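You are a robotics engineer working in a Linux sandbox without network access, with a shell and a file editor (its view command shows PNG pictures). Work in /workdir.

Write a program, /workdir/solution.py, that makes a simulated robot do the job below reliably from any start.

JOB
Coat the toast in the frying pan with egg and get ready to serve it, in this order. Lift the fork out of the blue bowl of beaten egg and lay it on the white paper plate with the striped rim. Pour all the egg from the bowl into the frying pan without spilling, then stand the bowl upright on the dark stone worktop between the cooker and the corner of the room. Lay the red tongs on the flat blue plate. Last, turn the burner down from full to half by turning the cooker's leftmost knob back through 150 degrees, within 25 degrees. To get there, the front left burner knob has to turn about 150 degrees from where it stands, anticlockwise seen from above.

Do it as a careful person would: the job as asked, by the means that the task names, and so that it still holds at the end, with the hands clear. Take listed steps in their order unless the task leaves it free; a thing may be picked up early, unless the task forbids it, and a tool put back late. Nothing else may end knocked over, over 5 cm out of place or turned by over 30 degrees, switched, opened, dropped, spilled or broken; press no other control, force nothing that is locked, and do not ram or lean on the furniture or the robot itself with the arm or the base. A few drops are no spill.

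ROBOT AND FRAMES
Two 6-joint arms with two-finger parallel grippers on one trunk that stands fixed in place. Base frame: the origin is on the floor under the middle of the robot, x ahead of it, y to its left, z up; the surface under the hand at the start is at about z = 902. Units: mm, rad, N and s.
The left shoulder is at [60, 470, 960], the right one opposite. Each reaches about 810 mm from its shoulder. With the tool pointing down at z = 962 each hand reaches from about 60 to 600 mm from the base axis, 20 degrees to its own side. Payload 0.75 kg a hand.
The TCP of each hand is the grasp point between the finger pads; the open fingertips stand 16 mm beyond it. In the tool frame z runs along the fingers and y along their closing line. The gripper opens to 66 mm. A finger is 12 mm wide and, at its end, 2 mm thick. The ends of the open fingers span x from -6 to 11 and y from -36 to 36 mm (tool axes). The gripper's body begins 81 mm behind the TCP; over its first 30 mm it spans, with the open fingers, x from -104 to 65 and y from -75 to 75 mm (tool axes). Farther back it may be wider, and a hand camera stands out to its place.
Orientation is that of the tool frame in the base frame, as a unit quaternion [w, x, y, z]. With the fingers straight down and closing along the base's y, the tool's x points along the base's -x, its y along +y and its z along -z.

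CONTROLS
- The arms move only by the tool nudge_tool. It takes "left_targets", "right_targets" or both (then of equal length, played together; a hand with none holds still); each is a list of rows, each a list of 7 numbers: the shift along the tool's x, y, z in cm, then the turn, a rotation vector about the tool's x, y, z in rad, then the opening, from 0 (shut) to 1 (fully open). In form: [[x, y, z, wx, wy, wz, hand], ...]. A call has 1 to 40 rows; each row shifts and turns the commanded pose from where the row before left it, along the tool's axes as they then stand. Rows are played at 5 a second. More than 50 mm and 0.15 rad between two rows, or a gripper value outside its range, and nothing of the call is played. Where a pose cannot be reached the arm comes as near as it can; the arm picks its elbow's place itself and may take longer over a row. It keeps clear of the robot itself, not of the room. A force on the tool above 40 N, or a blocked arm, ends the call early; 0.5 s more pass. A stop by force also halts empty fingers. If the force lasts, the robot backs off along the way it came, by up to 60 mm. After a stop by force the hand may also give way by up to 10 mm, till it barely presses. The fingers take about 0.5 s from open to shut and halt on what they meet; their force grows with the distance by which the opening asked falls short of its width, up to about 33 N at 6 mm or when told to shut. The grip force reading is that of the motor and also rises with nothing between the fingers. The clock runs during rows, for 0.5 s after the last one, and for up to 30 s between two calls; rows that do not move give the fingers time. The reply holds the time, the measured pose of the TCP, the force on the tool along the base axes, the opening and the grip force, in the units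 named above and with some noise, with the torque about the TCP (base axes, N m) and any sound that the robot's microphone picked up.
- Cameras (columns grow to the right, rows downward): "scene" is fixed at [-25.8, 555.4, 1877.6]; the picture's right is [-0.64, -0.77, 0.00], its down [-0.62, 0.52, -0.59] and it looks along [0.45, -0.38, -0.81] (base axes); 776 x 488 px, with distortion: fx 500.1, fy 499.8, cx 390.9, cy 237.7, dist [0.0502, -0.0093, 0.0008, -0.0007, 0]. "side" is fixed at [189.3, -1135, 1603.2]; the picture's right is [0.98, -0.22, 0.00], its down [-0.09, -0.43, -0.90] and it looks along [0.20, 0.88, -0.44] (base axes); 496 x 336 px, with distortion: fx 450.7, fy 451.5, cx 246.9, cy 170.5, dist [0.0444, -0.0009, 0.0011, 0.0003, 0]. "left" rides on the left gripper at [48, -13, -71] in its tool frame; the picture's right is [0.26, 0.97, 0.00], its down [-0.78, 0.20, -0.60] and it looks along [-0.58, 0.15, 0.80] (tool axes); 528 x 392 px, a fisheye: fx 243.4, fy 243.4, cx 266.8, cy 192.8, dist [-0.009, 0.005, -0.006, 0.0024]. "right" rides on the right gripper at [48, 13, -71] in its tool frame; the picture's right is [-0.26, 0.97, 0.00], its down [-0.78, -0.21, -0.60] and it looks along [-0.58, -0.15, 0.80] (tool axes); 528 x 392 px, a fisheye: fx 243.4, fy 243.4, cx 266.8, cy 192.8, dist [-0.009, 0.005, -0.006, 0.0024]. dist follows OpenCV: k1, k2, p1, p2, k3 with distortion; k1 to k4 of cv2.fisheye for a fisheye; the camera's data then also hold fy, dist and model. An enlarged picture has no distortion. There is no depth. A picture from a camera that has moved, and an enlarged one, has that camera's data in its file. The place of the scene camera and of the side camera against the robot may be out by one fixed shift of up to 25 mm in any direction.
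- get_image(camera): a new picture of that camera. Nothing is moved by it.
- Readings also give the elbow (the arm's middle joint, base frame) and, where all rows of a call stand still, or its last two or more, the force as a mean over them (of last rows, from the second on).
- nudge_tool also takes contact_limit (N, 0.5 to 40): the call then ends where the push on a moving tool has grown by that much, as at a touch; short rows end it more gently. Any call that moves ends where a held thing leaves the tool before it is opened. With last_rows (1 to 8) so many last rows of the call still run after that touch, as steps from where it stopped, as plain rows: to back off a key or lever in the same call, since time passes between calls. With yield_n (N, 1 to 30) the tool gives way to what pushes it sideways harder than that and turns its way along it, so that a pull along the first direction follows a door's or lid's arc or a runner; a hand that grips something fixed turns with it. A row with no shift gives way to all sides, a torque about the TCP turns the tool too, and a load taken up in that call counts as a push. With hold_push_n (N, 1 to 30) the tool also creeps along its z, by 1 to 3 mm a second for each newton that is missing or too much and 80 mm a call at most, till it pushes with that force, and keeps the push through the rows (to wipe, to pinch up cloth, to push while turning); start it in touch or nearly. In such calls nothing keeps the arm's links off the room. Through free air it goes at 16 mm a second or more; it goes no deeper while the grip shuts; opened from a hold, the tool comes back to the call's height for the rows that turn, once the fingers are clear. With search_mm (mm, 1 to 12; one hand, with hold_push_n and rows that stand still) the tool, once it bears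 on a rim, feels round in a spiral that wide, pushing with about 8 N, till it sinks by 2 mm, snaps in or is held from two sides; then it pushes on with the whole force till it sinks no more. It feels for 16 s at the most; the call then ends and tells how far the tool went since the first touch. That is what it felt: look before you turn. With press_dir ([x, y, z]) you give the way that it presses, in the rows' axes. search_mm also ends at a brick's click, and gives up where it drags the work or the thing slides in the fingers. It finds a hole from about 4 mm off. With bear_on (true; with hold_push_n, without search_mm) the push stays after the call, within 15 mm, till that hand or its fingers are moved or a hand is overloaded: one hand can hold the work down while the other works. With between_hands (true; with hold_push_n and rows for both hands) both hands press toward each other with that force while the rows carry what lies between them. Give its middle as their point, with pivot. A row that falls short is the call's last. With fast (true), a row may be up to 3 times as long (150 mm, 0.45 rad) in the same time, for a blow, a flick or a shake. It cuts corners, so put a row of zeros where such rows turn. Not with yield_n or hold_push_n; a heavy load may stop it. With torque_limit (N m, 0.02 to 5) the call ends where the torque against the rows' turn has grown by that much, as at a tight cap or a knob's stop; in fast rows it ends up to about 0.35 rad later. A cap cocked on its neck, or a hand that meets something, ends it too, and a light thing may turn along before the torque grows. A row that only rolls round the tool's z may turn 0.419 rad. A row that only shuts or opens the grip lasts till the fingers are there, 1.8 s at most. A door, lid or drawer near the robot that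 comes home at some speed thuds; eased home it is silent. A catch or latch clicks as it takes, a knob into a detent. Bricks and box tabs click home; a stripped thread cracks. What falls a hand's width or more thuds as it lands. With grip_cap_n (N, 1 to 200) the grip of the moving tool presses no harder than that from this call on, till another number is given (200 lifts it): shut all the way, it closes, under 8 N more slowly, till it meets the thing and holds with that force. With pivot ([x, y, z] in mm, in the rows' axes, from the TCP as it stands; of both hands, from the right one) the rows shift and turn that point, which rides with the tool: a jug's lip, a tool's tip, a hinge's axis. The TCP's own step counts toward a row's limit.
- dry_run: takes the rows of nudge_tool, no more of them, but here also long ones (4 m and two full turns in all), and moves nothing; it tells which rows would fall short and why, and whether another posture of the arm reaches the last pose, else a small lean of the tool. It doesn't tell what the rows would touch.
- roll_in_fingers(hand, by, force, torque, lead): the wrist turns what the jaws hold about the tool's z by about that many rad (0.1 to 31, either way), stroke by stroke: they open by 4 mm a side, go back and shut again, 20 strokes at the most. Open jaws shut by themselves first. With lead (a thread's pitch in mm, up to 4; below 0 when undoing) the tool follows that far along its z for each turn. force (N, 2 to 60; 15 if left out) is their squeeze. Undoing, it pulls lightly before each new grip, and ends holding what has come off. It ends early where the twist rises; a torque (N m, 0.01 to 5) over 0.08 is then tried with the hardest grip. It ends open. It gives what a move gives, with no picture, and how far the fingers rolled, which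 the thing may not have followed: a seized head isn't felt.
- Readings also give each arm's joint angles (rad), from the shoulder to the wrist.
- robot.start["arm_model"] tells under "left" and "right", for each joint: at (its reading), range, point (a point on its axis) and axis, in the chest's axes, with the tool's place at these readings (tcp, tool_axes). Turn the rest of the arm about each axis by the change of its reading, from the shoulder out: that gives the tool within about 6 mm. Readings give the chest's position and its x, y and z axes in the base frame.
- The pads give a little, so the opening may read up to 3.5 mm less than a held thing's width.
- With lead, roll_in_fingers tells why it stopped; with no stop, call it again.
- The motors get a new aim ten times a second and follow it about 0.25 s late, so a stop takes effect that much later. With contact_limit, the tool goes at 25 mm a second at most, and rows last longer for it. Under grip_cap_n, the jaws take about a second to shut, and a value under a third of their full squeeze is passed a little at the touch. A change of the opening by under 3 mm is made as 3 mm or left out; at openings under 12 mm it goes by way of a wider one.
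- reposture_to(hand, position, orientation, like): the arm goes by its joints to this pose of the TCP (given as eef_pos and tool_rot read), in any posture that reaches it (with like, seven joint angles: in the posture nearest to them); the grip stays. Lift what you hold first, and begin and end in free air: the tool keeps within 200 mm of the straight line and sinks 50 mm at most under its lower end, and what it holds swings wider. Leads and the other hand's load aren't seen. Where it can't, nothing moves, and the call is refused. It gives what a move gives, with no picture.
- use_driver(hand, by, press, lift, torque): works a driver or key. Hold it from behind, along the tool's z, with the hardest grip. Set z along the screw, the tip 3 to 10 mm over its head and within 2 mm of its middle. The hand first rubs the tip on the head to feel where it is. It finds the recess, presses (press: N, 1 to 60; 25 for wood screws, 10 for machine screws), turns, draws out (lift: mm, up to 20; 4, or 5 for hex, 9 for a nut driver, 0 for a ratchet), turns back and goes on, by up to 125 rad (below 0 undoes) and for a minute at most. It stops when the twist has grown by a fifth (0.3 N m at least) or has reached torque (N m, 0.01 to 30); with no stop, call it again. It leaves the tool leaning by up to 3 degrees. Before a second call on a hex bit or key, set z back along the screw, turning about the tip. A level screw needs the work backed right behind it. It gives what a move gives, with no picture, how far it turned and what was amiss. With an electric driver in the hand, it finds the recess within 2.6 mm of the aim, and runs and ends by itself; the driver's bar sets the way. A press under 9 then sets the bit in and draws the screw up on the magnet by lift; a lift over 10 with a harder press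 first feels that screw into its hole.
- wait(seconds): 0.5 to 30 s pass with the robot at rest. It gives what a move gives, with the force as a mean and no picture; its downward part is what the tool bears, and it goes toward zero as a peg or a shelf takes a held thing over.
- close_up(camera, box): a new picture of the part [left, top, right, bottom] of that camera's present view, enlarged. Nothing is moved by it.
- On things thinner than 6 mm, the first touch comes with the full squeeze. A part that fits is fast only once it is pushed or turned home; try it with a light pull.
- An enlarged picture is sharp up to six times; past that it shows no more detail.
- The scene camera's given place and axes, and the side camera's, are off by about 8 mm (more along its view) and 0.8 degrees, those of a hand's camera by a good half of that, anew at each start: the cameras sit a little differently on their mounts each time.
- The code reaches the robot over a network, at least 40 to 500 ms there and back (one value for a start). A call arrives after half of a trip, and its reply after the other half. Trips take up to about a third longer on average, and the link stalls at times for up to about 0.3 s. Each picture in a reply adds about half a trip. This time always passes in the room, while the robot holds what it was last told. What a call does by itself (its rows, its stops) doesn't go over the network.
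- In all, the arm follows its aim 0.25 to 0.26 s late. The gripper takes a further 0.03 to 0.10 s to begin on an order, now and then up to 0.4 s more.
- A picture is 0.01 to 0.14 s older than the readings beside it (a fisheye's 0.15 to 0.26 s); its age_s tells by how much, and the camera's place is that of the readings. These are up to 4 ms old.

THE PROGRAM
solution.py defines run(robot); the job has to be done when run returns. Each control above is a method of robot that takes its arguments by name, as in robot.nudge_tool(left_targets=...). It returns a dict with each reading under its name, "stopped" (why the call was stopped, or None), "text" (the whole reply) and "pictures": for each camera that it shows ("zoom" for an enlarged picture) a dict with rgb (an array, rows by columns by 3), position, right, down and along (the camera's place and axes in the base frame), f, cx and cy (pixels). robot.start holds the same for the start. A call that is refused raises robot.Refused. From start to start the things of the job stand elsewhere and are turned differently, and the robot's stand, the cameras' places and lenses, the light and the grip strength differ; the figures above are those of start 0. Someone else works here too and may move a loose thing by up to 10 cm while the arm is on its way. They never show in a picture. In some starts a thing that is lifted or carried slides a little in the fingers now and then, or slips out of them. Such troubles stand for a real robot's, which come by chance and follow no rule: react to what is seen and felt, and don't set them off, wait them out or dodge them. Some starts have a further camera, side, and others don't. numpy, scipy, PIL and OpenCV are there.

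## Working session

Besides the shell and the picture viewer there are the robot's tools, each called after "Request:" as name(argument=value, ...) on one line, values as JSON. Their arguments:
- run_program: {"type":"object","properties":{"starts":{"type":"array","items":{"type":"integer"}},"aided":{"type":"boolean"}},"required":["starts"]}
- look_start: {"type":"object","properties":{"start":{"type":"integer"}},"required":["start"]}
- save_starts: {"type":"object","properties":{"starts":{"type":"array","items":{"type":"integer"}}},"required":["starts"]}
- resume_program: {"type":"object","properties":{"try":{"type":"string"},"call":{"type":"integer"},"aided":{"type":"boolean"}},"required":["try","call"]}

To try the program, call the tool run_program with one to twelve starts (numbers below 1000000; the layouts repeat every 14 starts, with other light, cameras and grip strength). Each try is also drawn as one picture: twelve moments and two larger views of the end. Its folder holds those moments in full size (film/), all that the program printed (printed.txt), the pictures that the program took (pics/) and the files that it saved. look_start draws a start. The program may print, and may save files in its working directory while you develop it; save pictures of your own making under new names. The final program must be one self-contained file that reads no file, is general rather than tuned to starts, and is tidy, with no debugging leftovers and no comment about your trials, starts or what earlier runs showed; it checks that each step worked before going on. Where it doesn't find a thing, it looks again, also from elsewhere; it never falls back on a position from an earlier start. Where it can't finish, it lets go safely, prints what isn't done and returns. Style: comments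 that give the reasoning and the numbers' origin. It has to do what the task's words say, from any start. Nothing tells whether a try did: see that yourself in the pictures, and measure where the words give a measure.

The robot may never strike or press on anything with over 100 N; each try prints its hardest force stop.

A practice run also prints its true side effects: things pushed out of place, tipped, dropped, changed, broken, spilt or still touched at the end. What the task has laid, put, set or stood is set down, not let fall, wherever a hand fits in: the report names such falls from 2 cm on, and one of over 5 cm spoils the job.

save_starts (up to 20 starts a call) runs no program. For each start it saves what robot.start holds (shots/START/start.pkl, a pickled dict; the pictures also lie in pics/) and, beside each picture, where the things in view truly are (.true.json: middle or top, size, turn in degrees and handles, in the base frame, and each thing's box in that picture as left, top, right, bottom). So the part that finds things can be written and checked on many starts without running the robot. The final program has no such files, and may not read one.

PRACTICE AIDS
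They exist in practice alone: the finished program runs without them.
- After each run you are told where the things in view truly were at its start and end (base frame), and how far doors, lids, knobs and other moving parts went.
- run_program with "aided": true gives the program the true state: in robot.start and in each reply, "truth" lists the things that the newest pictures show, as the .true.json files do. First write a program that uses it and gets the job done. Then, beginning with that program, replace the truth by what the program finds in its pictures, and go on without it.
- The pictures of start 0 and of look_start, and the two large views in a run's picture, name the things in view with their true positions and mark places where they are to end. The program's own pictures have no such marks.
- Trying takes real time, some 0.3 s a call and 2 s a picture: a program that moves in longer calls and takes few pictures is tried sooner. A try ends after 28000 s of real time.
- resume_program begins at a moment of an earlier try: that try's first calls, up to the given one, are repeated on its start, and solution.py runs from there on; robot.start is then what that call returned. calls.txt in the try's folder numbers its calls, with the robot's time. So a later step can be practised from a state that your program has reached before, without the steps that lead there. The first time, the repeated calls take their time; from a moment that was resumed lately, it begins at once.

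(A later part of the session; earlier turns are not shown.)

View /tmp/m0.png

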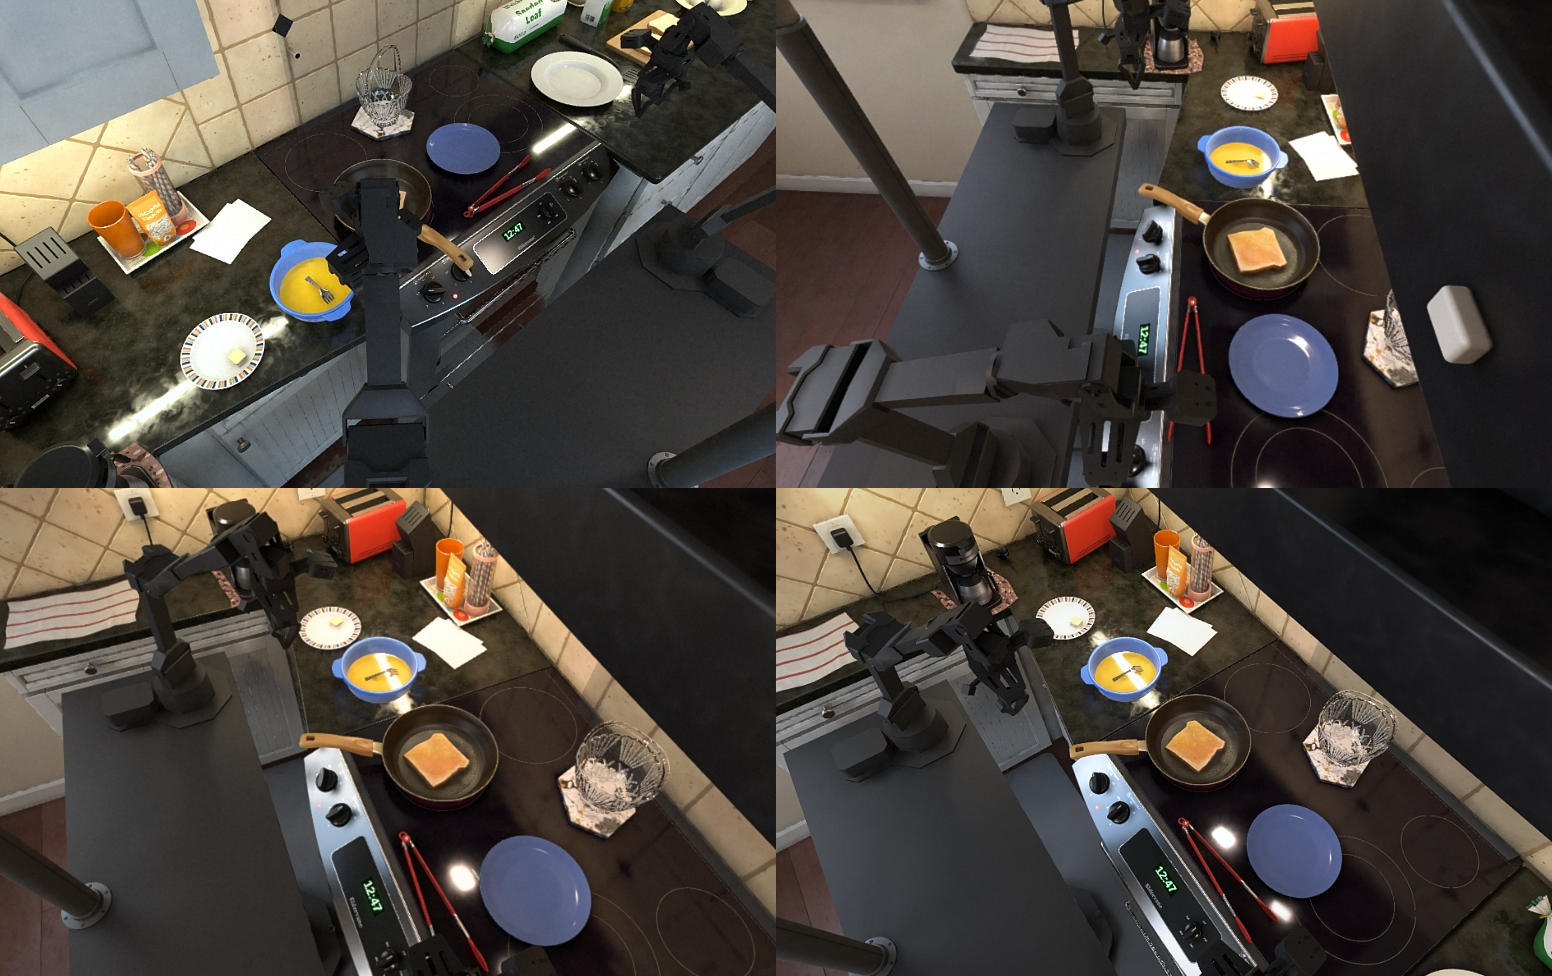

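View /tmp/m1.png

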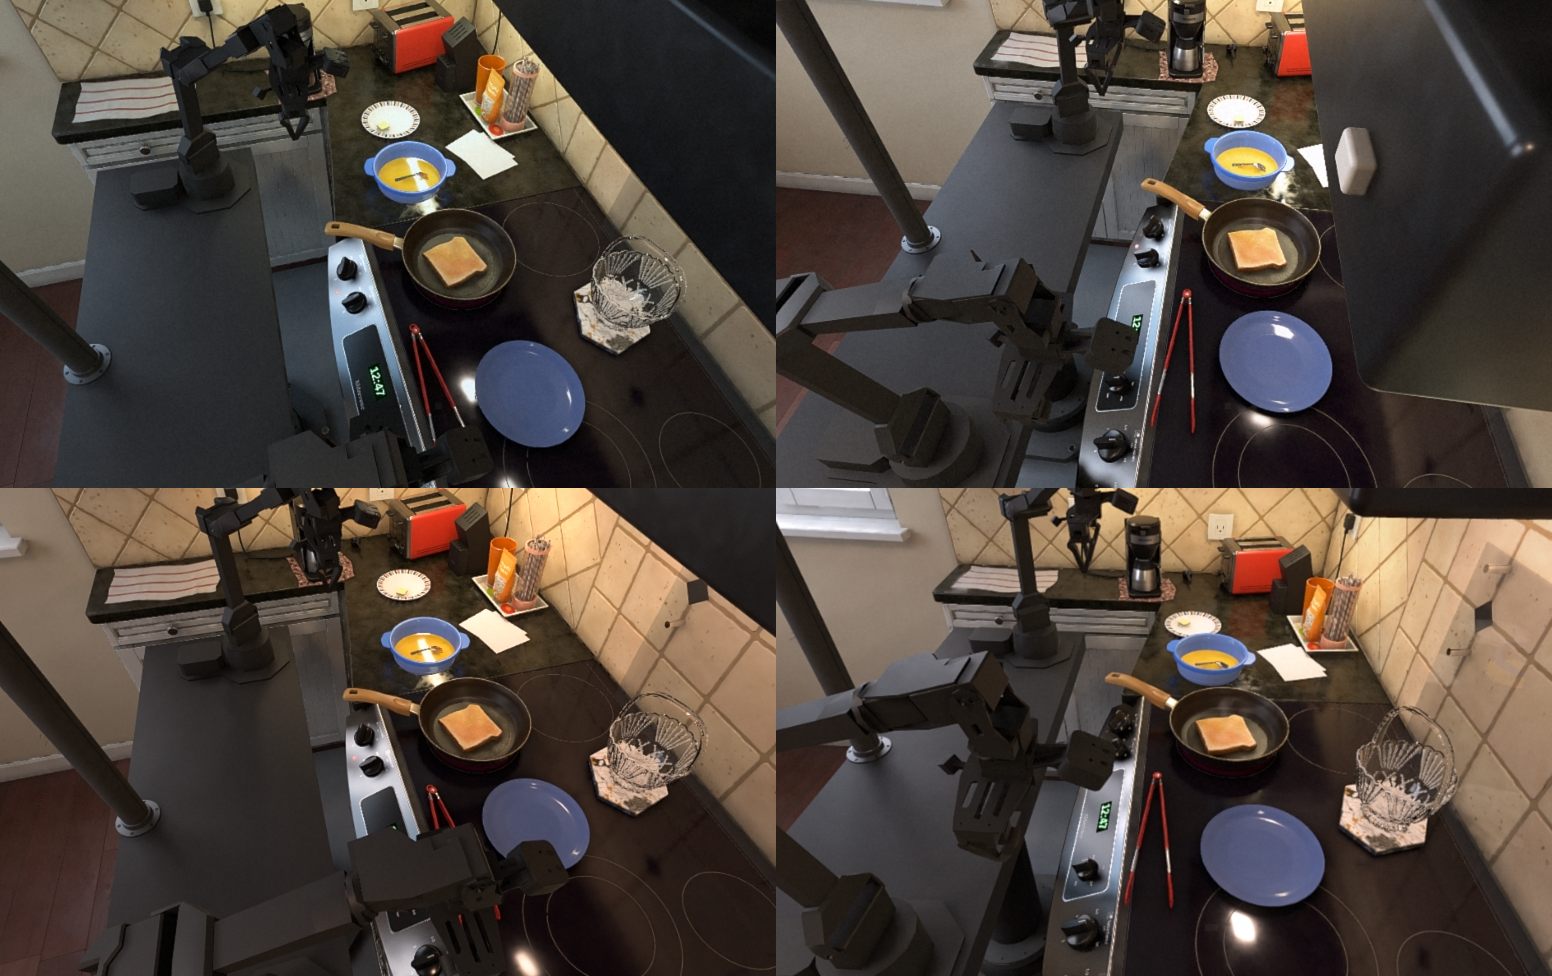

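View /tmp/m2.png

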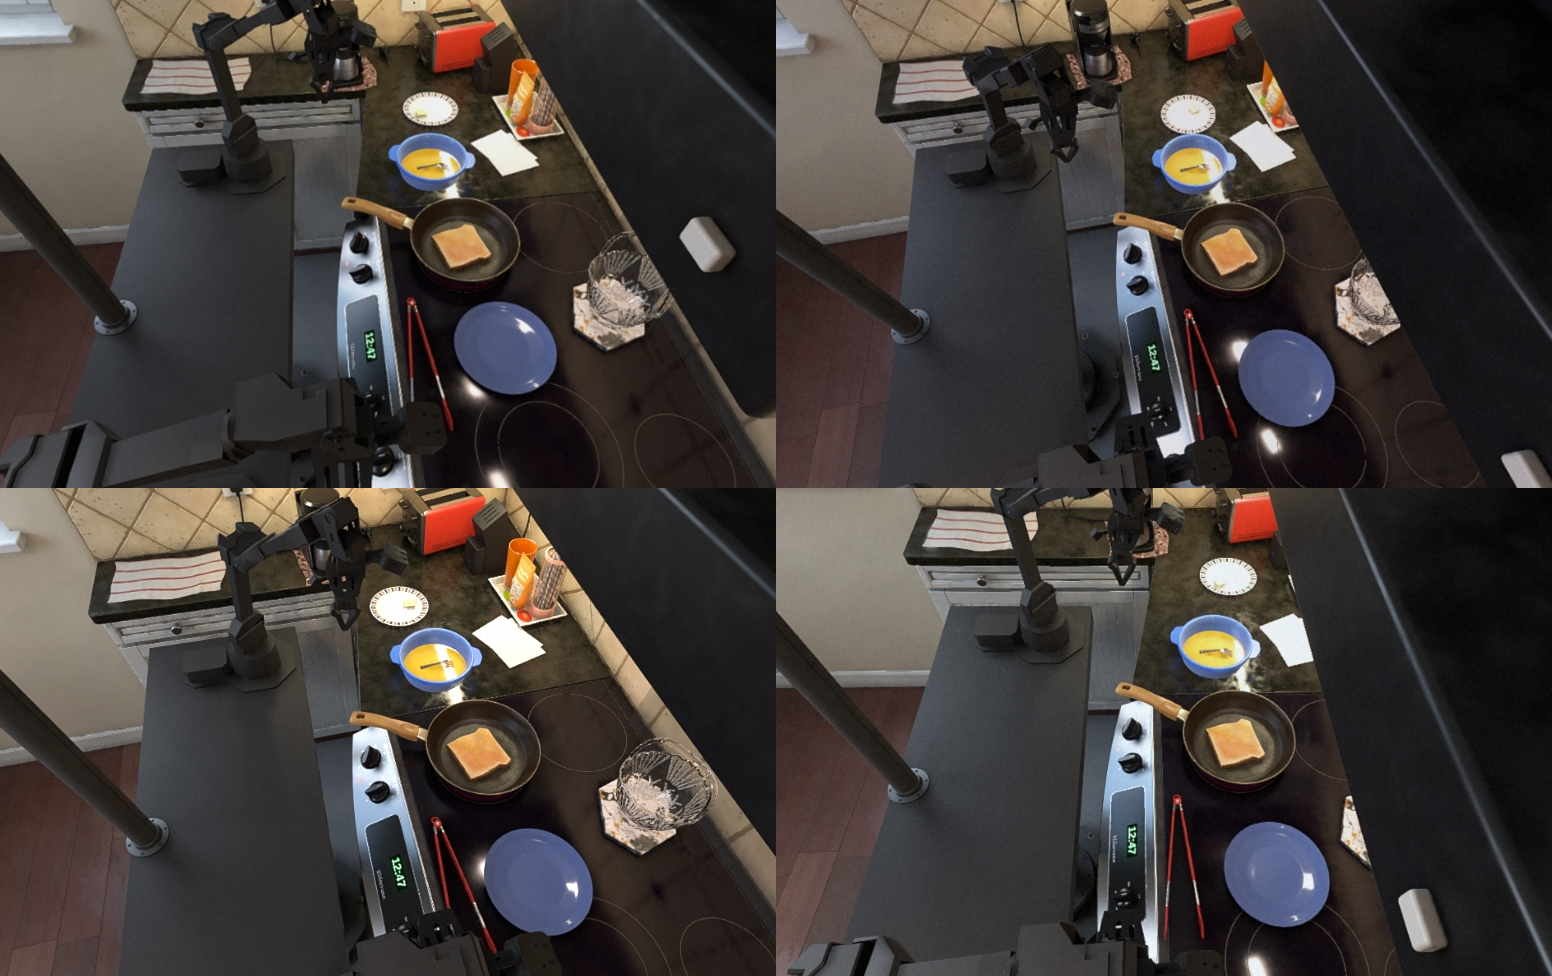

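Request:
save_starts(starts=[14,15,16,17,18,28,29,42,100,101,1000,1001,1002,5003,77777,123456,234567,345678,456789,999999])

```text
shots/14: start.pkl, pics/000_scene.true.json, pics/000_right.true.json, pics/000_left.true.json, pics/000_side.true.json
shots/15: start.pkl, pics/000_scene.true.json, pics/000_right.true.json, pics/000_left.true.json, pics/000_side.true.json
shots/16: start.pkl, pics/000_scene.true.json, pics/000_right.true.json, pics/000_left.true.json, pics/000_side.true.json
shots/17: start.pkl, pics/000_scene.true.json, pics/000_right.true.json, pics/000_left.true.json, pics/000_side.true.json
shots/18: start.pkl, pics/000_scene.true.json, pics/000_right.true.json, pics/000_left.true.json, pics/000_side.true.json
shots/28: start.pkl, pics/000_scene.true.json, pics/000_right.true.json, pics/000_left.true.json, pics/000_side.true.json
shots/29: start.pkl, pics/000_scene.true.json, pics/000_right.true.json, pics/000_left.true.json, pics/000_side.true.json
shots/42: start.pkl, pics/000_scene.true.json, pics/000_right.true.json, pics/000_left.true.json, pics/000_side.true.json
shots/100: start.pkl, pics/000_scene.true.json, pics/000_right.true.json, pics/000_left.true.json, pics/000_side.true.json
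shots/101: start.pkl, pics/000_scene.true.json, pics/000_right.true.json, pics/000_left.true.json, pics/000_side.true.json
shots/1000: start.pkl, pics/000_scene.true.json, pics/000_right.true.json, pics/000_left.true.json, pics/000_side.true.json
shots/1001: start.pkl, pics/000_scene.true.json, pics/000_right.true.json, pics/000_left.true.json, pics/000_side.true.json
shots/1002: start.pkl, pics/000_scene.true.json, pics/000_right.true.json, pics/000_left.true.json, pics/000_side.true.json
shots/5003: start.pkl, pics/000_scene.true.json, pics/000_right.true.json, pics/000_left.true.json, pics/000_side.true.json
shots/77777: start.pkl, pics/000_scene.true.json, pics/000_right.true.json, pics/000_left.true.json, pics/000_side.true.json
shots/123456: start.pkl, pics/000_scene.true.json, pics/000_right.true.json, pics/000_left.true.json, pics/000_side.true.json
shots/234567: start.pkl, pics/000_scene.true.json, pics/000_right.true.json, pics/000_left.true.json, pics/000_side.true.json
shots/345678: start.pkl, pics/000_scene.true.json, pics/000_right.true.json, pics/000_left.true.json, pics/000_side.true.json
shots/456789: start.pkl, pics/000_scene.true.json, pics/000_right.true.json, pics/000_left.true.json, pics/000_side.true.json
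shots/999999: start.pkl, pics/000_scene.true.json, pics/000_right.true.json, pics/000_left.true.json, pics/000_side.true.json
```

```bash
cd /workdir; cat > tr.py <<'E'
import json,pickle,glob,sys,os
for s in sorted(map(int,os.listdir('shots'))):
    th={}
    for f in sorted(glob.glob(f'shots/{s}/pics/*.true.json')):
        for t in json.load(open(f))['things']: th[t['name']]=t
    d=pickle.load(open(f'shots/{s}/start.pkl','rb'))
    k=th['front left burner knob']['centre']
    o=f"{s:6d} {s%14:2d} knob {k[:2]} L{[round(x) for x in d['left_eef_pos']]} {len(d['pictures'])} cam{d['pictures']['scene']['position'].round()}"
    for n in ['salad fork','paper plate','plastic bowl','frying pan','tongs','side plate']:
        t=th.get(n)
        if t: o+=f" {n[-5:]}({t['centre'][0]-k[0]:.0f},{t['centre'][1]-k[1]:.0f},{t['yaw']:.0f})"
    print(o)
E
python3 tr.py; python3 -c "
import cv2,numpy as np
ims=[cv2.imread(f'shots/{s}/pics/000_left.png') for s in range(0,9)]
cv2.imwrite(f'/tmp/m.png',np.vstack([np.hstack(ims[i:i+3]) for i in (0,3,6)]))
"
```

```text
     0  0 knob [350.0, 102.0] L[299, 293, 1213] 4 cam[ -26.  555. 1878.]  fork(164,205,-175) plate(166,434,-8)  bowl(163,206,175) g pan(175,-57,-179) tongs(115,-337,-90) plate(272,-352,94)
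     1  1 knob [300.0, 52.0] L[271, 229, 1212] 4 cam[ 375. -650. 1762.]  fork(214,215,-6) plate(255,521,144)  bowl(215,214,-16) g pan(166,-27,155) tongs(115,-337,-90) plate(270,-322,-90)
     2  2 knob [300.0, 52.0] L[294, 199, 1211] 4 cam[ 191. -526. 1851.]  fork(214,215,-6) plate(159,432,-175)  bowl(215,214,-16) g pan(166,-27,155) tongs(115,-337,-90) plate(281,-382,-9)
     3  3 knob [350.0, 52.0] L[250, 149, 1210] 4 cam[ 181. -413. 1912.]  fork(214,215,-6) plate(186,487,93)  bowl(215,214,-16) g pan(166,-27,155) tongs(115,-337,-90) plate(258,-382,-93)
     4  4 knob [350.0, 52.0] L[297, 195, 1212] 4 cam[ 271. -574. 1819.]  fork(214,215,-6) plate(234,462,0)  bowl(215,214,-16) g pan(166,-27,155) tongs(115,-337,-90) plate(268,-376,-95)
     5  5 knob [350.0, 52.0] L[248, 151, 1211] 4 cam[ 459. -703. 1725.]  fork(214,215,-6) plate(183,467,72)  bowl(215,214,-16) g pan(166,-27,155) tongs(115,-337,-90) plate(270,-322,-90)
     6  6 knob [300.0, 52.0] L[275, 224, 1212] 4 cam[ 201. -630. 1739.]  fork(214,215,-6) plate(249,541,30)  bowl(215,214,-16) g pan(166,-27,155) tongs(115,-337,-90) plate(270,-322,-90)
     7  7 knob [350.0, 52.0] L[280, 218, 1212] 4 cam[ 470. -798. 1578.]  fork(214,215,-6) plate(175,450,-70)  bowl(215,214,-16) g pan(166,-27,155) tongs(115,-337,-90) plate(279,-366,-103)
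     8  8 knob [350.0, 102.0] L[307, 285, 1212] 4 cam[ 331. -624. 1799.]  fork(214,215,-6) plate(262,484,-14)  bowl(215,214,-16) g pan(166,-27,155) tongs(115,-337,-90) plate(270,-322,-90)
     9  9 knob [350.0, 52.0] L[250, 147, 1210] 4 cam[ 318. -513. 1887.]  fork(214,215,-6) plate(253,434,-175)  bowl(215,214,-16) g pan(166,-27,155) tongs(115,-337,-90) plate(270,-378,-104)
    10 10 knob [300.0, 52.0] L[298, 192, 1212] 4 cam[ 236. -525. 1851.]  fork(214,215,-6) plate(180,464,158)  bowl(215,214,-16) g pan(166,-27,155) tongs(115,-337,-90) plate(254,-354,93)
    11 11 knob [300.0, 102.0] L[303, 288, 1212] 4 cam[ 326. -560. 1854.]  fork(214,215,-6) plate(286,520,5)  bowl(215,214,-16) g pan(166,-27,155) tongs(115,-337,-90) plate(283,-357,176)
    12 12 knob [350.0, 102.0] L[295, 198, 1211] 4 cam[ 402. -648. 1794.]  fork(214,215,-6) plate(275,496,61)  bowl(215,214,-16) g pan(166,-27,155) tongs(115,-337,-90) plate(264,-383,-179)
    13 13 knob [350.0, 52.0] L[271, 229, 1212] 4 cam[ 331. -657. 1758.]  fork(214,215,-6) plate(264,548,-176)  bowl(215,214,-16) g pan(166,-27,155) tongs(115,-337,-90) plate(292,-393,88)
    14  0 knob [350.0, 102.0] L[271, 228, 1213] 4 cam[ 183. -559. 1810.]  fork(164,205,-175) plate(166,434,-8)  bowl(163,206,175) g pan(175,-57,-179) tongs(115,-337,-90) plate(272,-352,94)
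    15  1 knob [300.0, 52.0] L[291, 204, 1211] 4 cam[ 290. -609. 1790.]  fork(214,215,-6) plate(255,521,144)  bowl(215,214,-16) g pan(166,-27,155) tongs(115,-337,-90) plate(270,-322,-90)
    16  2 knob [300.0, 52.0] L[294, 200, 1211] 4 cam[ 234. -844. 2059.]  fork(214,215,-6) plate(159,432,-175)  bowl(215,214,-16) g pan(166,-27,155) tongs(115,-337,-90) plate(281,-382,-9)
    17  3 knob [350.0, 52.0] L[280, 217, 1211] 4 cam[ 319. -655. 1755.]  fork(214,215,-6) plate(186,487,93)  bowl(215,214,-16) g pan(166,-27,155) tongs(115,-337,-90) plate(258,-382,-93)
    18  4 knob [350.0, 52.0] L[248, 151, 1211] 4 cam[ -75.  492. 1830.]  fork(214,215,-6) plate(234,462,0)  bowl(215,214,-16) g pan(166,-27,155) tongs(115,-337,-90) plate(268,-376,-95)
    28  0 knob [350.0, 102.0] L[303, 289, 1213] 4 cam[ 472. -746. 1671.]  fork(164,205,-175) plate(166,434,-8)  bowl(163,206,175) g pan(175,-57,-179) tongs(115,-337,-90) plate(272,-352,94)
    29  1 knob [300.0, 52.0] L[272, 228, 1212] 4 cam[ 429. -734. 1660.]  fork(214,215,-6) plate(255,521,144)  bowl(215,214,-16) g pan(166,-27,155) tongs(115,-337,-90) plate(270,-322,-90)
    42  0 knob [350.0, 102.0] L[263, 238, 1214] 4 cam[ 235.  677. 1935.]  fork(164,205,-175) plate(166,434,-8)  bowl(163,206,175) g pan(175,-57,-179) tongs(115,-337,-90) plate(272,-352,94)
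   100  2 knob [300.0, 52.0] L[273, 227, 1212] 4 cam[ -44.  499. 1886.]  fork(214,215,-6) plate(159,432,-175)  bowl(215,214,-16) g pan(166,-27,155) tongs(115,-337,-90) plate(281,-382,-9)
   101  3 knob [350.0, 52.0] L[300, 470, 1158] 4 cam[ 208. -606. 1768.]  fork(214,215,-6) plate(186,487,93)  bowl(215,214,-16) g pan(166,-27,155) tongs(115,-337,-90) plate(258,-382,-93)
  1000  6 knob [300.0, 52.0] L[248, 151, 1211] 4 cam[ 197. -418. 1920.]  fork(214,215,-6) plate(249,541,30)  bowl(215,214,-16) g pan(166,-27,155) tongs(115,-337,-90) plate(270,-322,-90)
  1001  7 knob [350.0, 52.0] L[275, 224, 1212] 4 cam[ 278. -700. 1682.]  fork(214,215,-6) plate(175,450,-70)  bowl(215,214,-16) g pan(166,-27,155) tongs(115,-337,-90) plate(279,-366,-103)
  1002  8 knob [350.0, 102.0] L[306, 287, 1212] 4 cam[ 384. -615. 1820.]  fork(214,215,-6) plate(262,484,-14)  bowl(215,214,-16) g pan(166,-27,155) tongs(115,-337,-90) plate(270,-322,-90)
  5003  5 knob [350.0, 52.0] L[273, 226, 1212] 4 cam[ -32.  614. 1789.]  fork(214,215,-6) plate(183,467,72)  bowl(215,214,-16) g pan(166,-27,155) tongs(115,-337,-90) plate(270,-322,-90)
 77777  7 knob [350.0, 52.0] L[273, 227, 1212] 4 cam[ 306. -672. 1727.]  fork(214,215,-6) plate(175,450,-70)  bowl(215,214,-16) g pan(166,-27,155) tongs(115,-337,-90) plate(279,-366,-103)
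123456  4 knob [350.0, 52.0] L[280, 217, 1212] 4 cam[ 149. -971. 1867.]  fork(214,215,-6) plate(234,462,0)  bowl(215,214,-16) g pan(166,-27,155) tongs(115,-337,-90) plate(268,-376,-95)
234567 11 knob [300.0, 102.0] L[281, 215, 1212] 4 cam[ 313. -572. 1840.]  fork(214,215,-6) plate(286,520,5)  bowl(215,214,-16) g pan(166,-27,155) tongs(115,-337,-90) plate(283,-357,176)
345678  4 knob [350.0, 52.0] L[296, 195, 1212] 4 cam[ 544.  765. 1866.]  fork(214,215,-6) plate(234,462,0)  bowl(215,214,-16) g pan(166,-27,155) tongs(115,-337,-90) plate(268,-376,-95)
456789 11 knob [300.0, 102.0] L[264, 236, 1212] 4 cam[ 362. -534. 1881.]  fork(214,215,-6) plate(286,520,5)  bowl(215,214,-16) g pan(166,-27,155) tongs(115,-337,-90) plate(283,-357,176)
999999  7 knob [350.0, 52.0] L[300, 470, 1158] 4 cam[ 196. -414. 1914.]  fork(214,215,-6) plate(175,450,-70)  bowl(215,214,-16) g pan(166,-27,155) tongs(115,-337,-90) plate(279,-366,-103)
```

View /tmp/m.png

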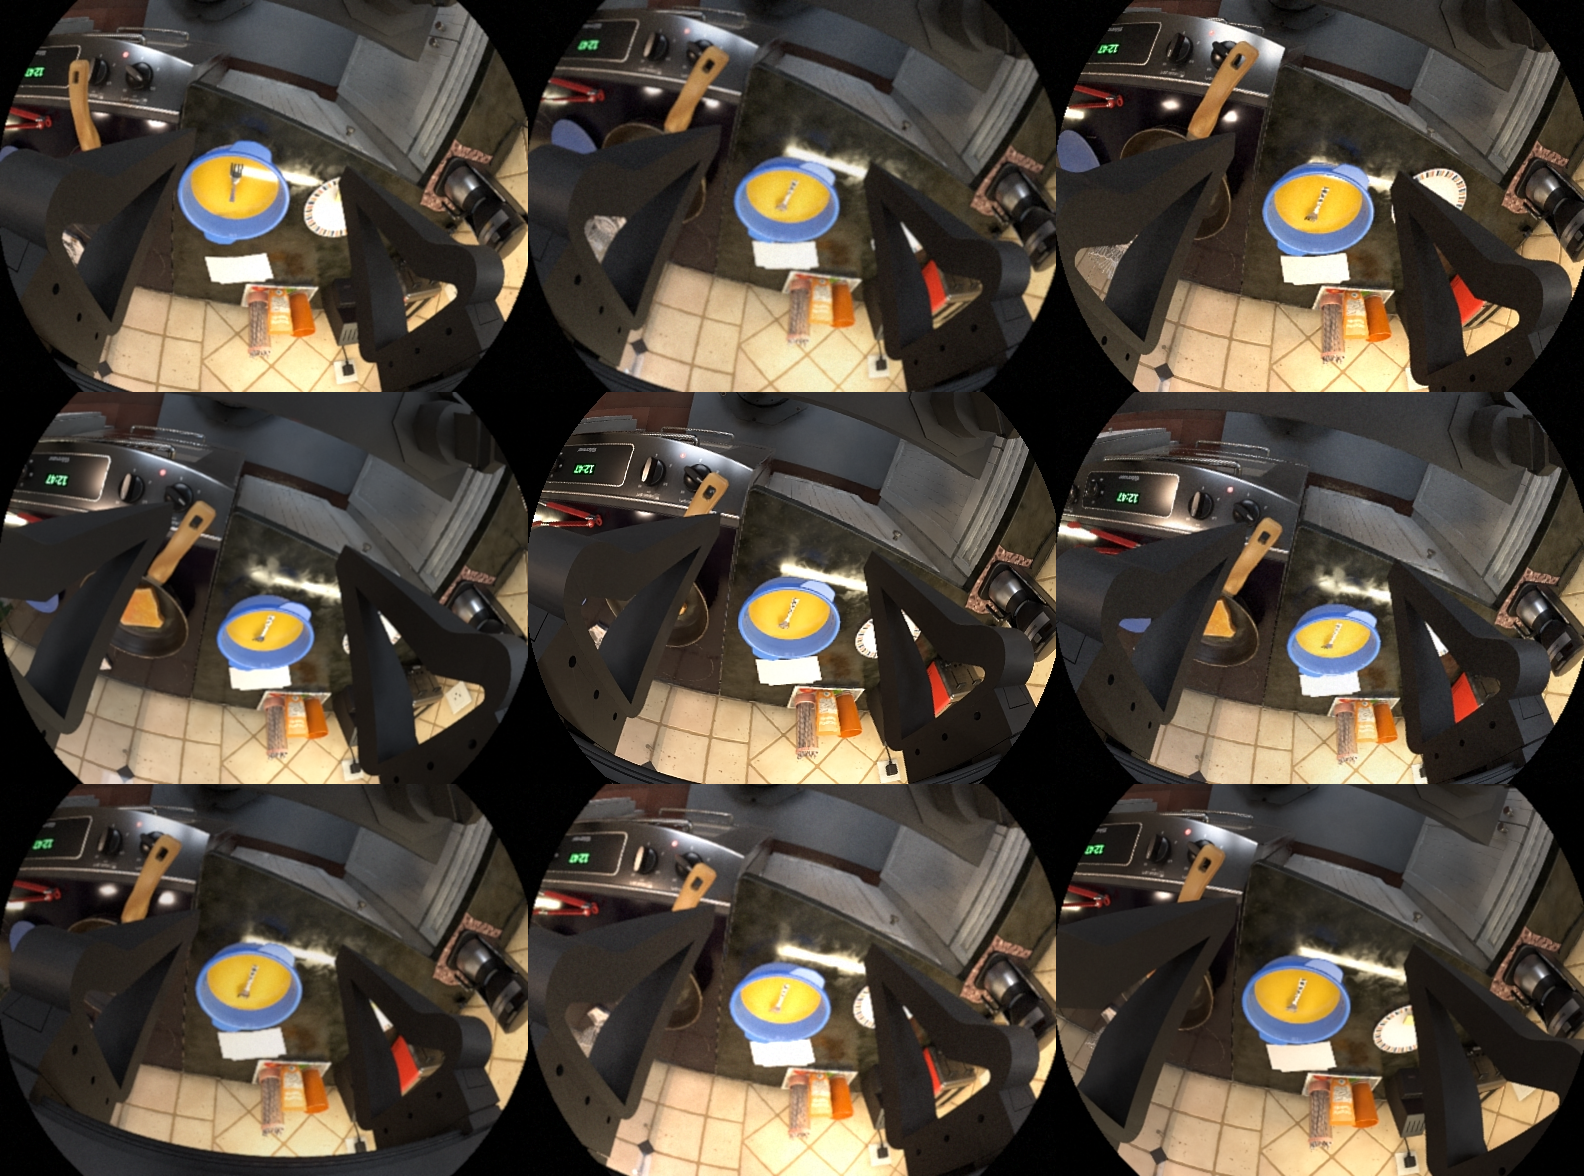

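```bash
mkdir -p /workdir/dev; cd /workdir; cat > dev/base0.py <<'E'
import numpy as np, cv2, pickle, time, json
from scipy.spatial.transform import Rotation as Rot
np.set_printoptions(precision=1,suppress=True,linewidth=200)
def qR(q): return Rot.from_quat([q[1],q[2],q[3],q[0]]).as_matrix()
def rv(R): return Rot.from_matrix(R).as_rotvec()
def rm(v): return Rot.from_rotvec(v).as_matrix()
DOWN=np.diag([-1.,1,-1])
def pose(r,h): return np.array(r[h+'_eef_pos'],float),qR(r[h+'_tool_rot'])
def rows_to(p0,R0,p1,R1,g,step=30,ang=0.12):
    w=rv(R0.T@R1); n=max(1,int(np.ceil(max(np.linalg.norm(p1-p0)/step,np.linalg.norm(w)/ang))))
    rows=[];R=R0
    for i in range(n):
        rows.append(list(R.T@(p1-p0)/n/10)+list(w/n)+[g]); R=R@rm(w/n)
    return [[float(x) for x in r] for r in rows]
def strip(r):
    return {k:v for k,v in r.items() if k not in('scene','left','right','side')}
E
cat dev/base0.py > solution.py; cat >> solution.py <<'E'
def run(robot):
    r=robot.start
    print([k for k in r]); print(dir(robot))
    log=[]
    def z(c,b):
        t=time.time(); r=robot.close_up(camera=c,box=b); print('zoom',c,b,time.time()-t,r['text']); log.append(r); return r
    tr={t['name']:t for t in r['truth']} if isinstance(r['truth'],list) else r['truth']
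    print(tr)
    r=z('scene',[400,110,540,200])
    print({k:(v if k!='rgb' else v.shape) for k,v in r['pictures']['zoom'].items()})
    z('scene',[340,170,470,290])
    z('scene',[370,280,500,470])
    z('scene',[300,0,460,130])
    p,R=pose(robot.start,'left')
    for p1 in [[450,266,1100],[450,266,1100],[480,266,1050]]:
        p1=np.array(p1,float)
        t=time.time()
        r=robot.nudge_tool(left_targets=rows_to(p,R,p1,DOWN,1.0)); print(time.time()-t,p1,r['text'],list(r['pictures'])); p,R=p1,DOWN; log.append(r)
    r=robot.wait(seconds=1); print(r['text'])
    r=robot.get_image(camera='left'); print(r['text']); log.append(r)
    z('left',[130,50,400,300])
    r=robot.dry_run(left_targets=[[0,0,-20,0,0,0,1],[-60,0,0,0,0,0,1]]); print(r)
    pickle.dump(log,open('log.pkl','wb'))
E
```

```text
(no output)
```

Request:
run_program(starts=[1], aided=true)

```text
start 1: the program ran to its end; ended at 9 s after 11 calls; force stops 0; side effects: none; picture: runs/003_start1/film.png
truly, at the start (base frame, mm): salad fork middle [514.0, 267.0, 930.0], turned -6.0 degrees; paper plate middle [555.0, 573.0, 923.0], turned 144.0 degrees; plastic bowl middle [515.0, 266.0, 943.0], turned -16.0 degrees; frying pan middle [466.0, 25.0, 955.0], turned 155.0 degrees; corner worktop top [650.0, 410.0, 914.0], turned -90.0 degrees; tongs middle [415.0, -285.0, 929.0], turned -90.0 degrees; side plate middle [570.0, -270.0, 924.0], turned -90.0 degrees; front left burner knob middle [300.0, 52.0, 901.0], turned to 300.0 degrees (shut 0.0, open 300.0); rear right burner knob middle [300.0, -443.0, 901.0], turned to 0.0 degrees (shut 0.0, open 300.0); front right burner knob middle [300.0, -532.0, 901.0], turned to 0.0 degrees (shut 0.0, open 300.0); oven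 dial middle [289.0, -335.0, 899.0], turned to 0.0 degrees (shut 0.0, open 280.0); rear left burner knob middle [300.0, -37.0, 901.0], turned to 0.0 degrees (shut 0.0, open 300.0)
truly, at the end (base frame, mm): salad fork middle [514.0, 267.0, 930.0], turned -6.0 degrees; paper plate middle [555.0, 573.0, 923.0], turned 144.0 degrees; plastic bowl middle [515.0, 266.0, 943.0], turned -16.0 degrees; frying pan middle [466.0, 25.0, 955.0], turned 155.0 degrees; corner worktop top [650.0, 410.0, 914.0], turned -90.0 degrees; tongs middle [415.0, -285.0, 929.0], turned -90.0 degrees; side plate middle [570.0, -270.0, 924.0], turned -90.0 degrees; front left burner knob middle [300.0, 52.0, 901.0], turned to 300.0 degrees (shut 0.0, open 300.0); rear right burner knob middle [300.0, -443.0, 901.0], turned to 0.0 degrees (shut 0.0, open 300.0); front right burner knob middle [300.0, -532.0, 901.0], turned to 0.0 degrees (shut 0.0, open 300.0); oven dial middle [289.0, -335.0, 899.0], turned to 0.0 degrees (shut 0.0, open 280.0); buttered toast middle [539.0, -8.0, 926.0]; paper napkin middle [736.0, 329.0, 915.0], its own corners [[652.0, 373.0, 914.0], [719.0, 236.0, 915.0], [719.0, 236.0, 916.0], [652.0, 373.0, 915.0]], 53% lying open; paper napkin middle [741.0, 316.0, 914.0], its own corners [[667.0, 375.0, 914.0], [707.0, 229.0, 914.0], [707.0, 229.0, 915.0], [667.0, 375.0, 915.0]], 53% lying open; butter pat middle [588.0, 573.0, 921.0]; rear left burner knob middle [300.0, -37.0, 901.0], turned to 0.0 degrees (shut 0.0, open 300.0)
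truly, parts that move: front left burner knob turns from 0 (shut) to 300 (open) degrees: 300 at the start, 300 to 300 on the way, 300 at the end; rear right burner knob turns from 0 (shut) to 300 (open) degrees: 0 at the start, 0 to 0 on the way, 0 at the end; front right burner knob turns from 0 (shut) to 300 (open) degrees: 0 at the start, 0 to 0 on the way, 0 at the end; oven dial turns from 0 (shut) to 280 (open) degrees: 0 at the start, 0 to 0 on the way, 0 at the end; rear left burner knob turns from 0 (shut) to 300 (open) degrees: 0 at the start, 0 to 0 on the way, 0 at the end
 'corner worktop', 'top': [650.0, 410.0, 914.0], 'size': [520.0, 540.0], 'yaw': -90.0}, {'name': 'tongs', 'centre': [415.0, -285.0, 929.0], 'size': [269.0, 45.0, 30.0], 'yaw': -90.0, 'tilt': 0, 'foot_top_z': [914.0, 944.0], 'handles': [[400.0, -253.0, 929.0]]}, {'name': 'side plate', 'centre': [570.0, -270.0, 924.0], 'size': [200.0, 197.0, 20.0], 'yaw': -90.0, 'tilt': 0, 'foot_top_z': [914.0, 934.0]}, {'name': 'front left burner knob', 'centre': [300.0, 52.0, 901.0], 'handles': [[296.0, 52.0, 910.0]], 'moves': 'turns', 'axis': [0.42, 0.0, -0.91], 'pivot': [305.0, 52.0, 891.0], 'now': 300.0, 'shut_open': [0.0, 300.0]}, {'name': 'rear right burner knob', 'centre': [300.0, -443.0, 901.0], 'handles': [[296.0, -443.0, 910.0]], 'moves': 'turns', 'axis': [0.42, 0.0, -0.91], 'pivot': [305.0, -443.0, 891.0], 'now': 0.0, 'shut_open': [0.0, 300.0]}, {'name': 'front right burner knob', 'centre': [300.0, -532.0, 901.0], 'handles': [[296.0, -532.0, 910.0]], 'moves': 'turns', 'axis': [0.42, 0.0, -0.91], 'pivot': [305.0, -532.0, 891.0], 'now': 0.0, 'shut_open': [0.0, 300.0]}, {'name': 'oven dial', 'centre': [289.0, -335.0, 899.0], 'handles': [[286.0, -335.0, 905.0]], 'moves': 'turns', 'axis': [0.42, 0.0,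 -0.91], 'pivot': [295.0, -335.0, 886.0], 'now': 0.0, 'shut_open': [0.0, 280.0]}, {'name': 'buttered toast', 'centre': [539.0, -8.0, 926.0], 'corners': [[602.0, -45.0, 923.0], [579.0, 49.0, 926.0], [477.0, 28.0, 923.0], [505.0, -72.0, 923.0]], 'top_z': 934.0}, {'name': 'paper napkin', 'centre': [736.0, 329.0, 915.0], 'corners': [[823.0, 287.0, 914.0], [756.0, 424.0, 914.0], [652.0, 373.0, 914.0], [719.0, 236.0, 915.0]], 'top_z': 916.0, 'own_corners': [[652.0, 373.0, 914.0], [719.0, 236.0, 915.0], [719.0, 236.0, 916.0], [652.0, 373.0, 915.0]], 'lies_open': 0.53}, {'name': 'paper napkin', 'centre': [741.0, 316.0, 914.0], 'corners': [[819.0, 259.0, 914.0], [779.0, 405.0, 914.0], [667.0, 375.0, 914.0], [707.0, 229.0, 914.0]], 'top_z': 915.0, 'own_corners': [[667.0, 375.0, 914.0], [707.0, 229.0, 914.0], [707.0, 229.0, 915.0], [667.0, 375.0, 915.0]], 'lies_open': 0.53}, {'name': 'butter pat', 'centre': [588.0, 573.0, 921.0], 'corners': [[604.0, 582.0, 921.0], [578.0, 589.0, 921.0], [571.0, 564.0, 921.0], [597.0, 556.0, 921.0]], 'top_z': 925.0}, {'name': 'rear left burner knob', 'centre': [300.0, -37.0, 901.0], 'handles': [[296.0, -37.0, 910.0]], 'moves': 'turns', 'axis': [0.42, 0.0, -0.91], 'pivot': [305.0, -37.0, 891.0], 'now': 0.0, 'shut_open': [0.0, 300.0]}], 'pictures': {}}
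```

```bash
cd /workdir; ls -R runs/003_start1; cut -c1-700 runs/003_start1/printed.txt | grep -v "^truth" | head -190; cat runs/003_start1/calls.txt | cut -c1-200
```

```text
runs/003_start1:
calls.txt
film
film.png
log.pkl
pics
printed.txt
solution.py

runs/003_start1/film:
00_0s.png
01_0s.png
02_0s.png
03_6s.png
04_6s.png
05_6s.png
06_6s.png
07_6s.png
08_6s.png
09_9s.png
10_9s.png
11_9s.png

runs/003_start1/pics:
000_left.json
000_left.png
000_right.json
000_right.png
000_scene.json
000_scene.png
000_side.json
000_side.png
001_zoom.json
001_zoom.png
002_zoom.json
002_zoom.png
003_zoom.json
003_zoom.png
004_zoom.json
004_zoom.png
010_left.json
010_left.png
011_zoom.json
011_zoom.png
['stopped', 'text', 't', 'left_eef_pos', 'left_tool_rot', 'left_ft_force', 'left_wrist_torque', 'left_width', 'left_gripper_force', 'left_joint angles', 'left_elbow', 'right_eef_pos', 'right_tool_rot', 'right_ft_force', 'right_wrist_torque', 'right_width', 'right_gripper_force', 'right_joint angles', 'right_elbow', 'chest position', 'chest axes', 'truth', 'pictures', 'arm_model']
['Refused', '__class__', '__delattr__', '__dict__', '__dir__', '__doc__', '__eq__', '__firstlineno__', '__format__', '__ge__', '__getattr__', '__getattribute__', '__getstate__', '__gt__', '__hash__', '__init__', '__init_subclass__', '__le__', '__lt__', '__module__', '__ne__', '__new__', '__reduce__', '__reduce_ex__', '__repr__', '__setattr__', '__sizeof__', '__static_attributes__', '__str__', '__subclasshook__', '__weakref__', '_answer', '_n', 'start']
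{'salad fork': {'name': 'salad fork', 'centre': [514.0, 267.0, 930.0], 'size': [136.0, 22.0, 24.0], 'yaw': -6.0, 'tilt': 0, 'foot_top_z': [917.0, 942.0]}, 'paper plate': {'name': 'paper plate', 'centre': [555.0, 573.0, 923.0], 'size': [166.0, 162.0, 17.0], 'yaw': 144.0, 'tilt': 0, 'foot_top_z': [914.0, 931.0]}, 'plastic bowl': {'name': 'plastic bowl', 'centre': [515.0, 266.0, 943.0], 'size': [228.0, 176.0, 58.0], 'yaw': -16.0, 'tilt': 0, 'foot_top_z': [914.0, 972.0]}, 'frying pan': {'name': 'frying pan', 'centre': [466.0, 25.0, 955.0], 'size': [418.0, 244.0, 81.0], 'yaw': 155.0, 'tilt': 0, 'foot_top_z': [914.0, 995.0], 'handles': [[343.0, 81.0, 985.0]]}, 'corner worktop': {'name': 'corner wo
zoom scene [400, 110, 540, 200] 2.99599552154541 5.42 times; it has an f, cx and cy of its own
{'position': array([ 375.3, -650. , 1762.4]), 'right': array([1. , 0.1, 0. ]), 'down': array([ 0. , -0.8, -0.6]), 'along': array([-0. ,  0.6, -0.8]), 'f': 2554.5, 'cx': -39.3, 'cy': 691.2, 'age_s': 0.09, 'rgb': (487, 776, 3)}
zoom scene [340, 170, 470, 290] 3.2427141666412354 4.06 times; it has an f, cx and cy of its own
zoom scene [370, 280, 500, 470] 3.5602757930755615 2.60 times; it has an f, cx and cy of its own
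zoom scene [300, 0, 460, 130] 3.400014638900757 3.81 times; it has an f, cx and cy of its own
3.1699459552764893 [ 450.  266. 1100.] t: 3.9
left_eef_pos: [446.5, 267.0, 1100.6]
left_tool_rot: [-0.003, -0.001, 1.0, 0.0]
left_ft_force: [-14.8, 7.1, -8.7]
left_wrist_torque: [0.23, 0.25, 0.05]
left_width: 66.1
left_gripper_force: 0.1
left_joint angles: [0.482, 0.302, 0.0, 1.026, 0.003, 1.819, 0.483]
left_elbow: [189.9, 402.0, 1229.1]
right_eef_pos: [300.0, -469.8, 1158.3]
right_tool_rot: [-0.003, 0.002, 1.0, 0.001]
right_ft_force: [0.0, -0.3, -0.7]
right_wrist_torque: [-0.02, -0.21, -0.01]
right_width: 66.1
right_gripper_force: 0.1
right_joint angles: [-0.002, -0.337, 0.0, 1.585, 0.002, 1.902, 0.002]
right_elbow: [16.9, -469.9, 1263.0]
left joints allow a turn about the tool's z of: [3.491, -2.443]
chest position: [0.0, 0.1, 959.8]
chest axes: [[1.0, 0.0, 0.0], [0.0, 1.0, 0.0], [0.0, 0.0, 1.0]] []
1.1013681888580322 [ 450.  266. 1100.] t: 4.8
left_eef_pos: [446.9, 266.8, 1100.7]
left_tool_rot: [-0.003, -0.001, 1.0, -0.001]
left_ft_force: [-15.3, 6.7, -8.8]
left_mean force: [-15.43, 6.93, -8.22]
left_wrist_torque: [0.23, 0.29, 0.06]
left_width: 66.1
left_gripper_force: 0.2
left_joint angles: [0.482, 0.304, 0.0, 1.025, 0.003, 1.817, 0.483]
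left_elbow: [190.0, 402.0, 1228.1]
right_eef_pos: [299.9, -469.8, 1158.3]
right_tool_rot: [-0.003, 0.002, 1.0, 0.001]
right_ft_force: [-1.1, -0.2, -0.6]
right_mean force: [-0.56, 0.34, -0.88]
right_wrist_torque: [-0.02, -0.21, -0.03]
right_width: 66.1
right_gripper_force: 0.0
right_joint angles: [-0.002, -0.337, 0.0, 1.585, 0.002, 1.902, 0.002]
right_elbow: [16.9, -469.9, 1263.0]
left joints allow a turn about the tool's z of: [3.491, -2.443]
chest position: [0.0, 0.1, 959.8]
chest axes: [[1.0, 0.0, 0.0], [0.0, 1.0, 0.0], [0.0, 0.0, 1.0]] []
1.8052897453308105 [ 480.  266. 1050.] t: 6.1
left_eef_pos: [478.5, 265.8, 1055.3]
left_tool_rot: [0.003, -0.001, 1.0, -0.003]
left_ft_force: [2.2, -1.7, 6.0]
left_wrist_torque: [0.23, 0.25, 0.05]
left_width: 66.1
left_gripper_force: 0.1
left_joint angles: [0.452, 0.38, 0.0, 1.061, 0.005, 1.693, 0.454]
left_elbow: [210.0, 397.0, 1215.9]
right_eef_pos: [299.9, -469.8, 1158.3]
right_tool_rot: [-0.003, 0.002, 1.0, 0.001]
right_ft_force: [-0.1, 0.8, -1.1]
right_wrist_torque: [0.0, -0.22, -0.06]
right_width: 66.1
right_gripper_force: 0.0
right_joint angles: [-0.002, -0.337, 0.0, 1.585, 0.002, 1.902, 0.002]
right_elbow: [16.9, -469.9, 1263.0]
left joints allow a turn about the tool's z of: [3.491, -2.618]
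chest position: [0.0, 0.1, 959.8]
chest axes: [[1.0, 0.0, 0.0], [0.0, 1.0, 0.0], [0.0, 0.0, 1.0]] []
t: 7.9
left_eef_pos: [478.9, 265.7, 1054.3]
left_tool_rot: [0.002, -0.001, 1.0, -0.003]
left_ft_force: [0.6, -0.9, 5.6]
left_mean force: [1.52, -1.6, 5.73]
left_wrist_torque: [0.23, 0.27, 0.03]
left_width: 66.1
left_gripper_force: 0.0
left_joint angles: [0.452, 0.382, 0.0, 1.063, 0.005, 1.691, 0.454]
left_elbow: [210.0, 397.0, 1215.9]
right_eef_pos: [299.9, -469.8, 1158.3]
right_tool_rot: [-0.003, 0.002, 1.0, 0.001]
right_ft_force: [-0.7, -0.5, -1.3]
right_mean force: [-0.41, 0.25, -1.23]
right_wrist_torque: [0.0, -0.22, -0.02]
right_width: 66.1
right_gripper_force: 0.1
right_joint angles: [-0.002, -0.337, 0.0, 1.585, 0.002, 1.902, 0.002]
right_elbow: [16.9, -469.9, 1263.0]
chest position: [0.0, 0.1, 959.8]
chest axes: [[1.0, 0.0, 0.0], [0.0, 1.0, 0.0], [0.0, 0.0, 1.0]]
taken
zoom left [130, 50, 400, 300] 2.0659947395324707 1.50 times; it has an f, cx and cy of its own
{'stopped': None, 'text': 'left hand would fall short: row 1, 2 (row 1: joint 5 at its end (1 is at the shoulder); short by 106.0 mm and 0.0 rad; no clear posture reaches the last pose from here)', 'left hand would fall short': 'row 1, 2 (row 1: joint 5 at its end (1 is at the shoulder); short by 106.0 mm and 0.0 rad; no clear posture reaches the last pose from here)', 'truth': [{'name': 'salad fork', 'centre': [514.0, 267.0, 930.0], 'size': [136.0, 22.0, 24.0], 'yaw': -6.0, 'tilt': 0, 'foot_top_z': [917.0, 942.0]}, {'name': 'paper plate', 'centre': [555.0, 573.0, 923.0], 'size': [166.0, 162.0, 17.0], 'yaw': 144.0, 'tilt': 0, 'foot_top_z': [914.0, 931.0]}, {'name': 'plastic bowl', 'centre': 
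1 0.2 s close_up
2 0.6 s close_up
3 1.0 s close_up
4 1.4 s close_up
5 3.9 s nudge_tool
6 4.8 s nudge_tool
7 6.1 s nudge_tool
8 7.9 s wait
9 8.1 s get_image
10 8.5 s close_up
11 8.9 s dry_run
```

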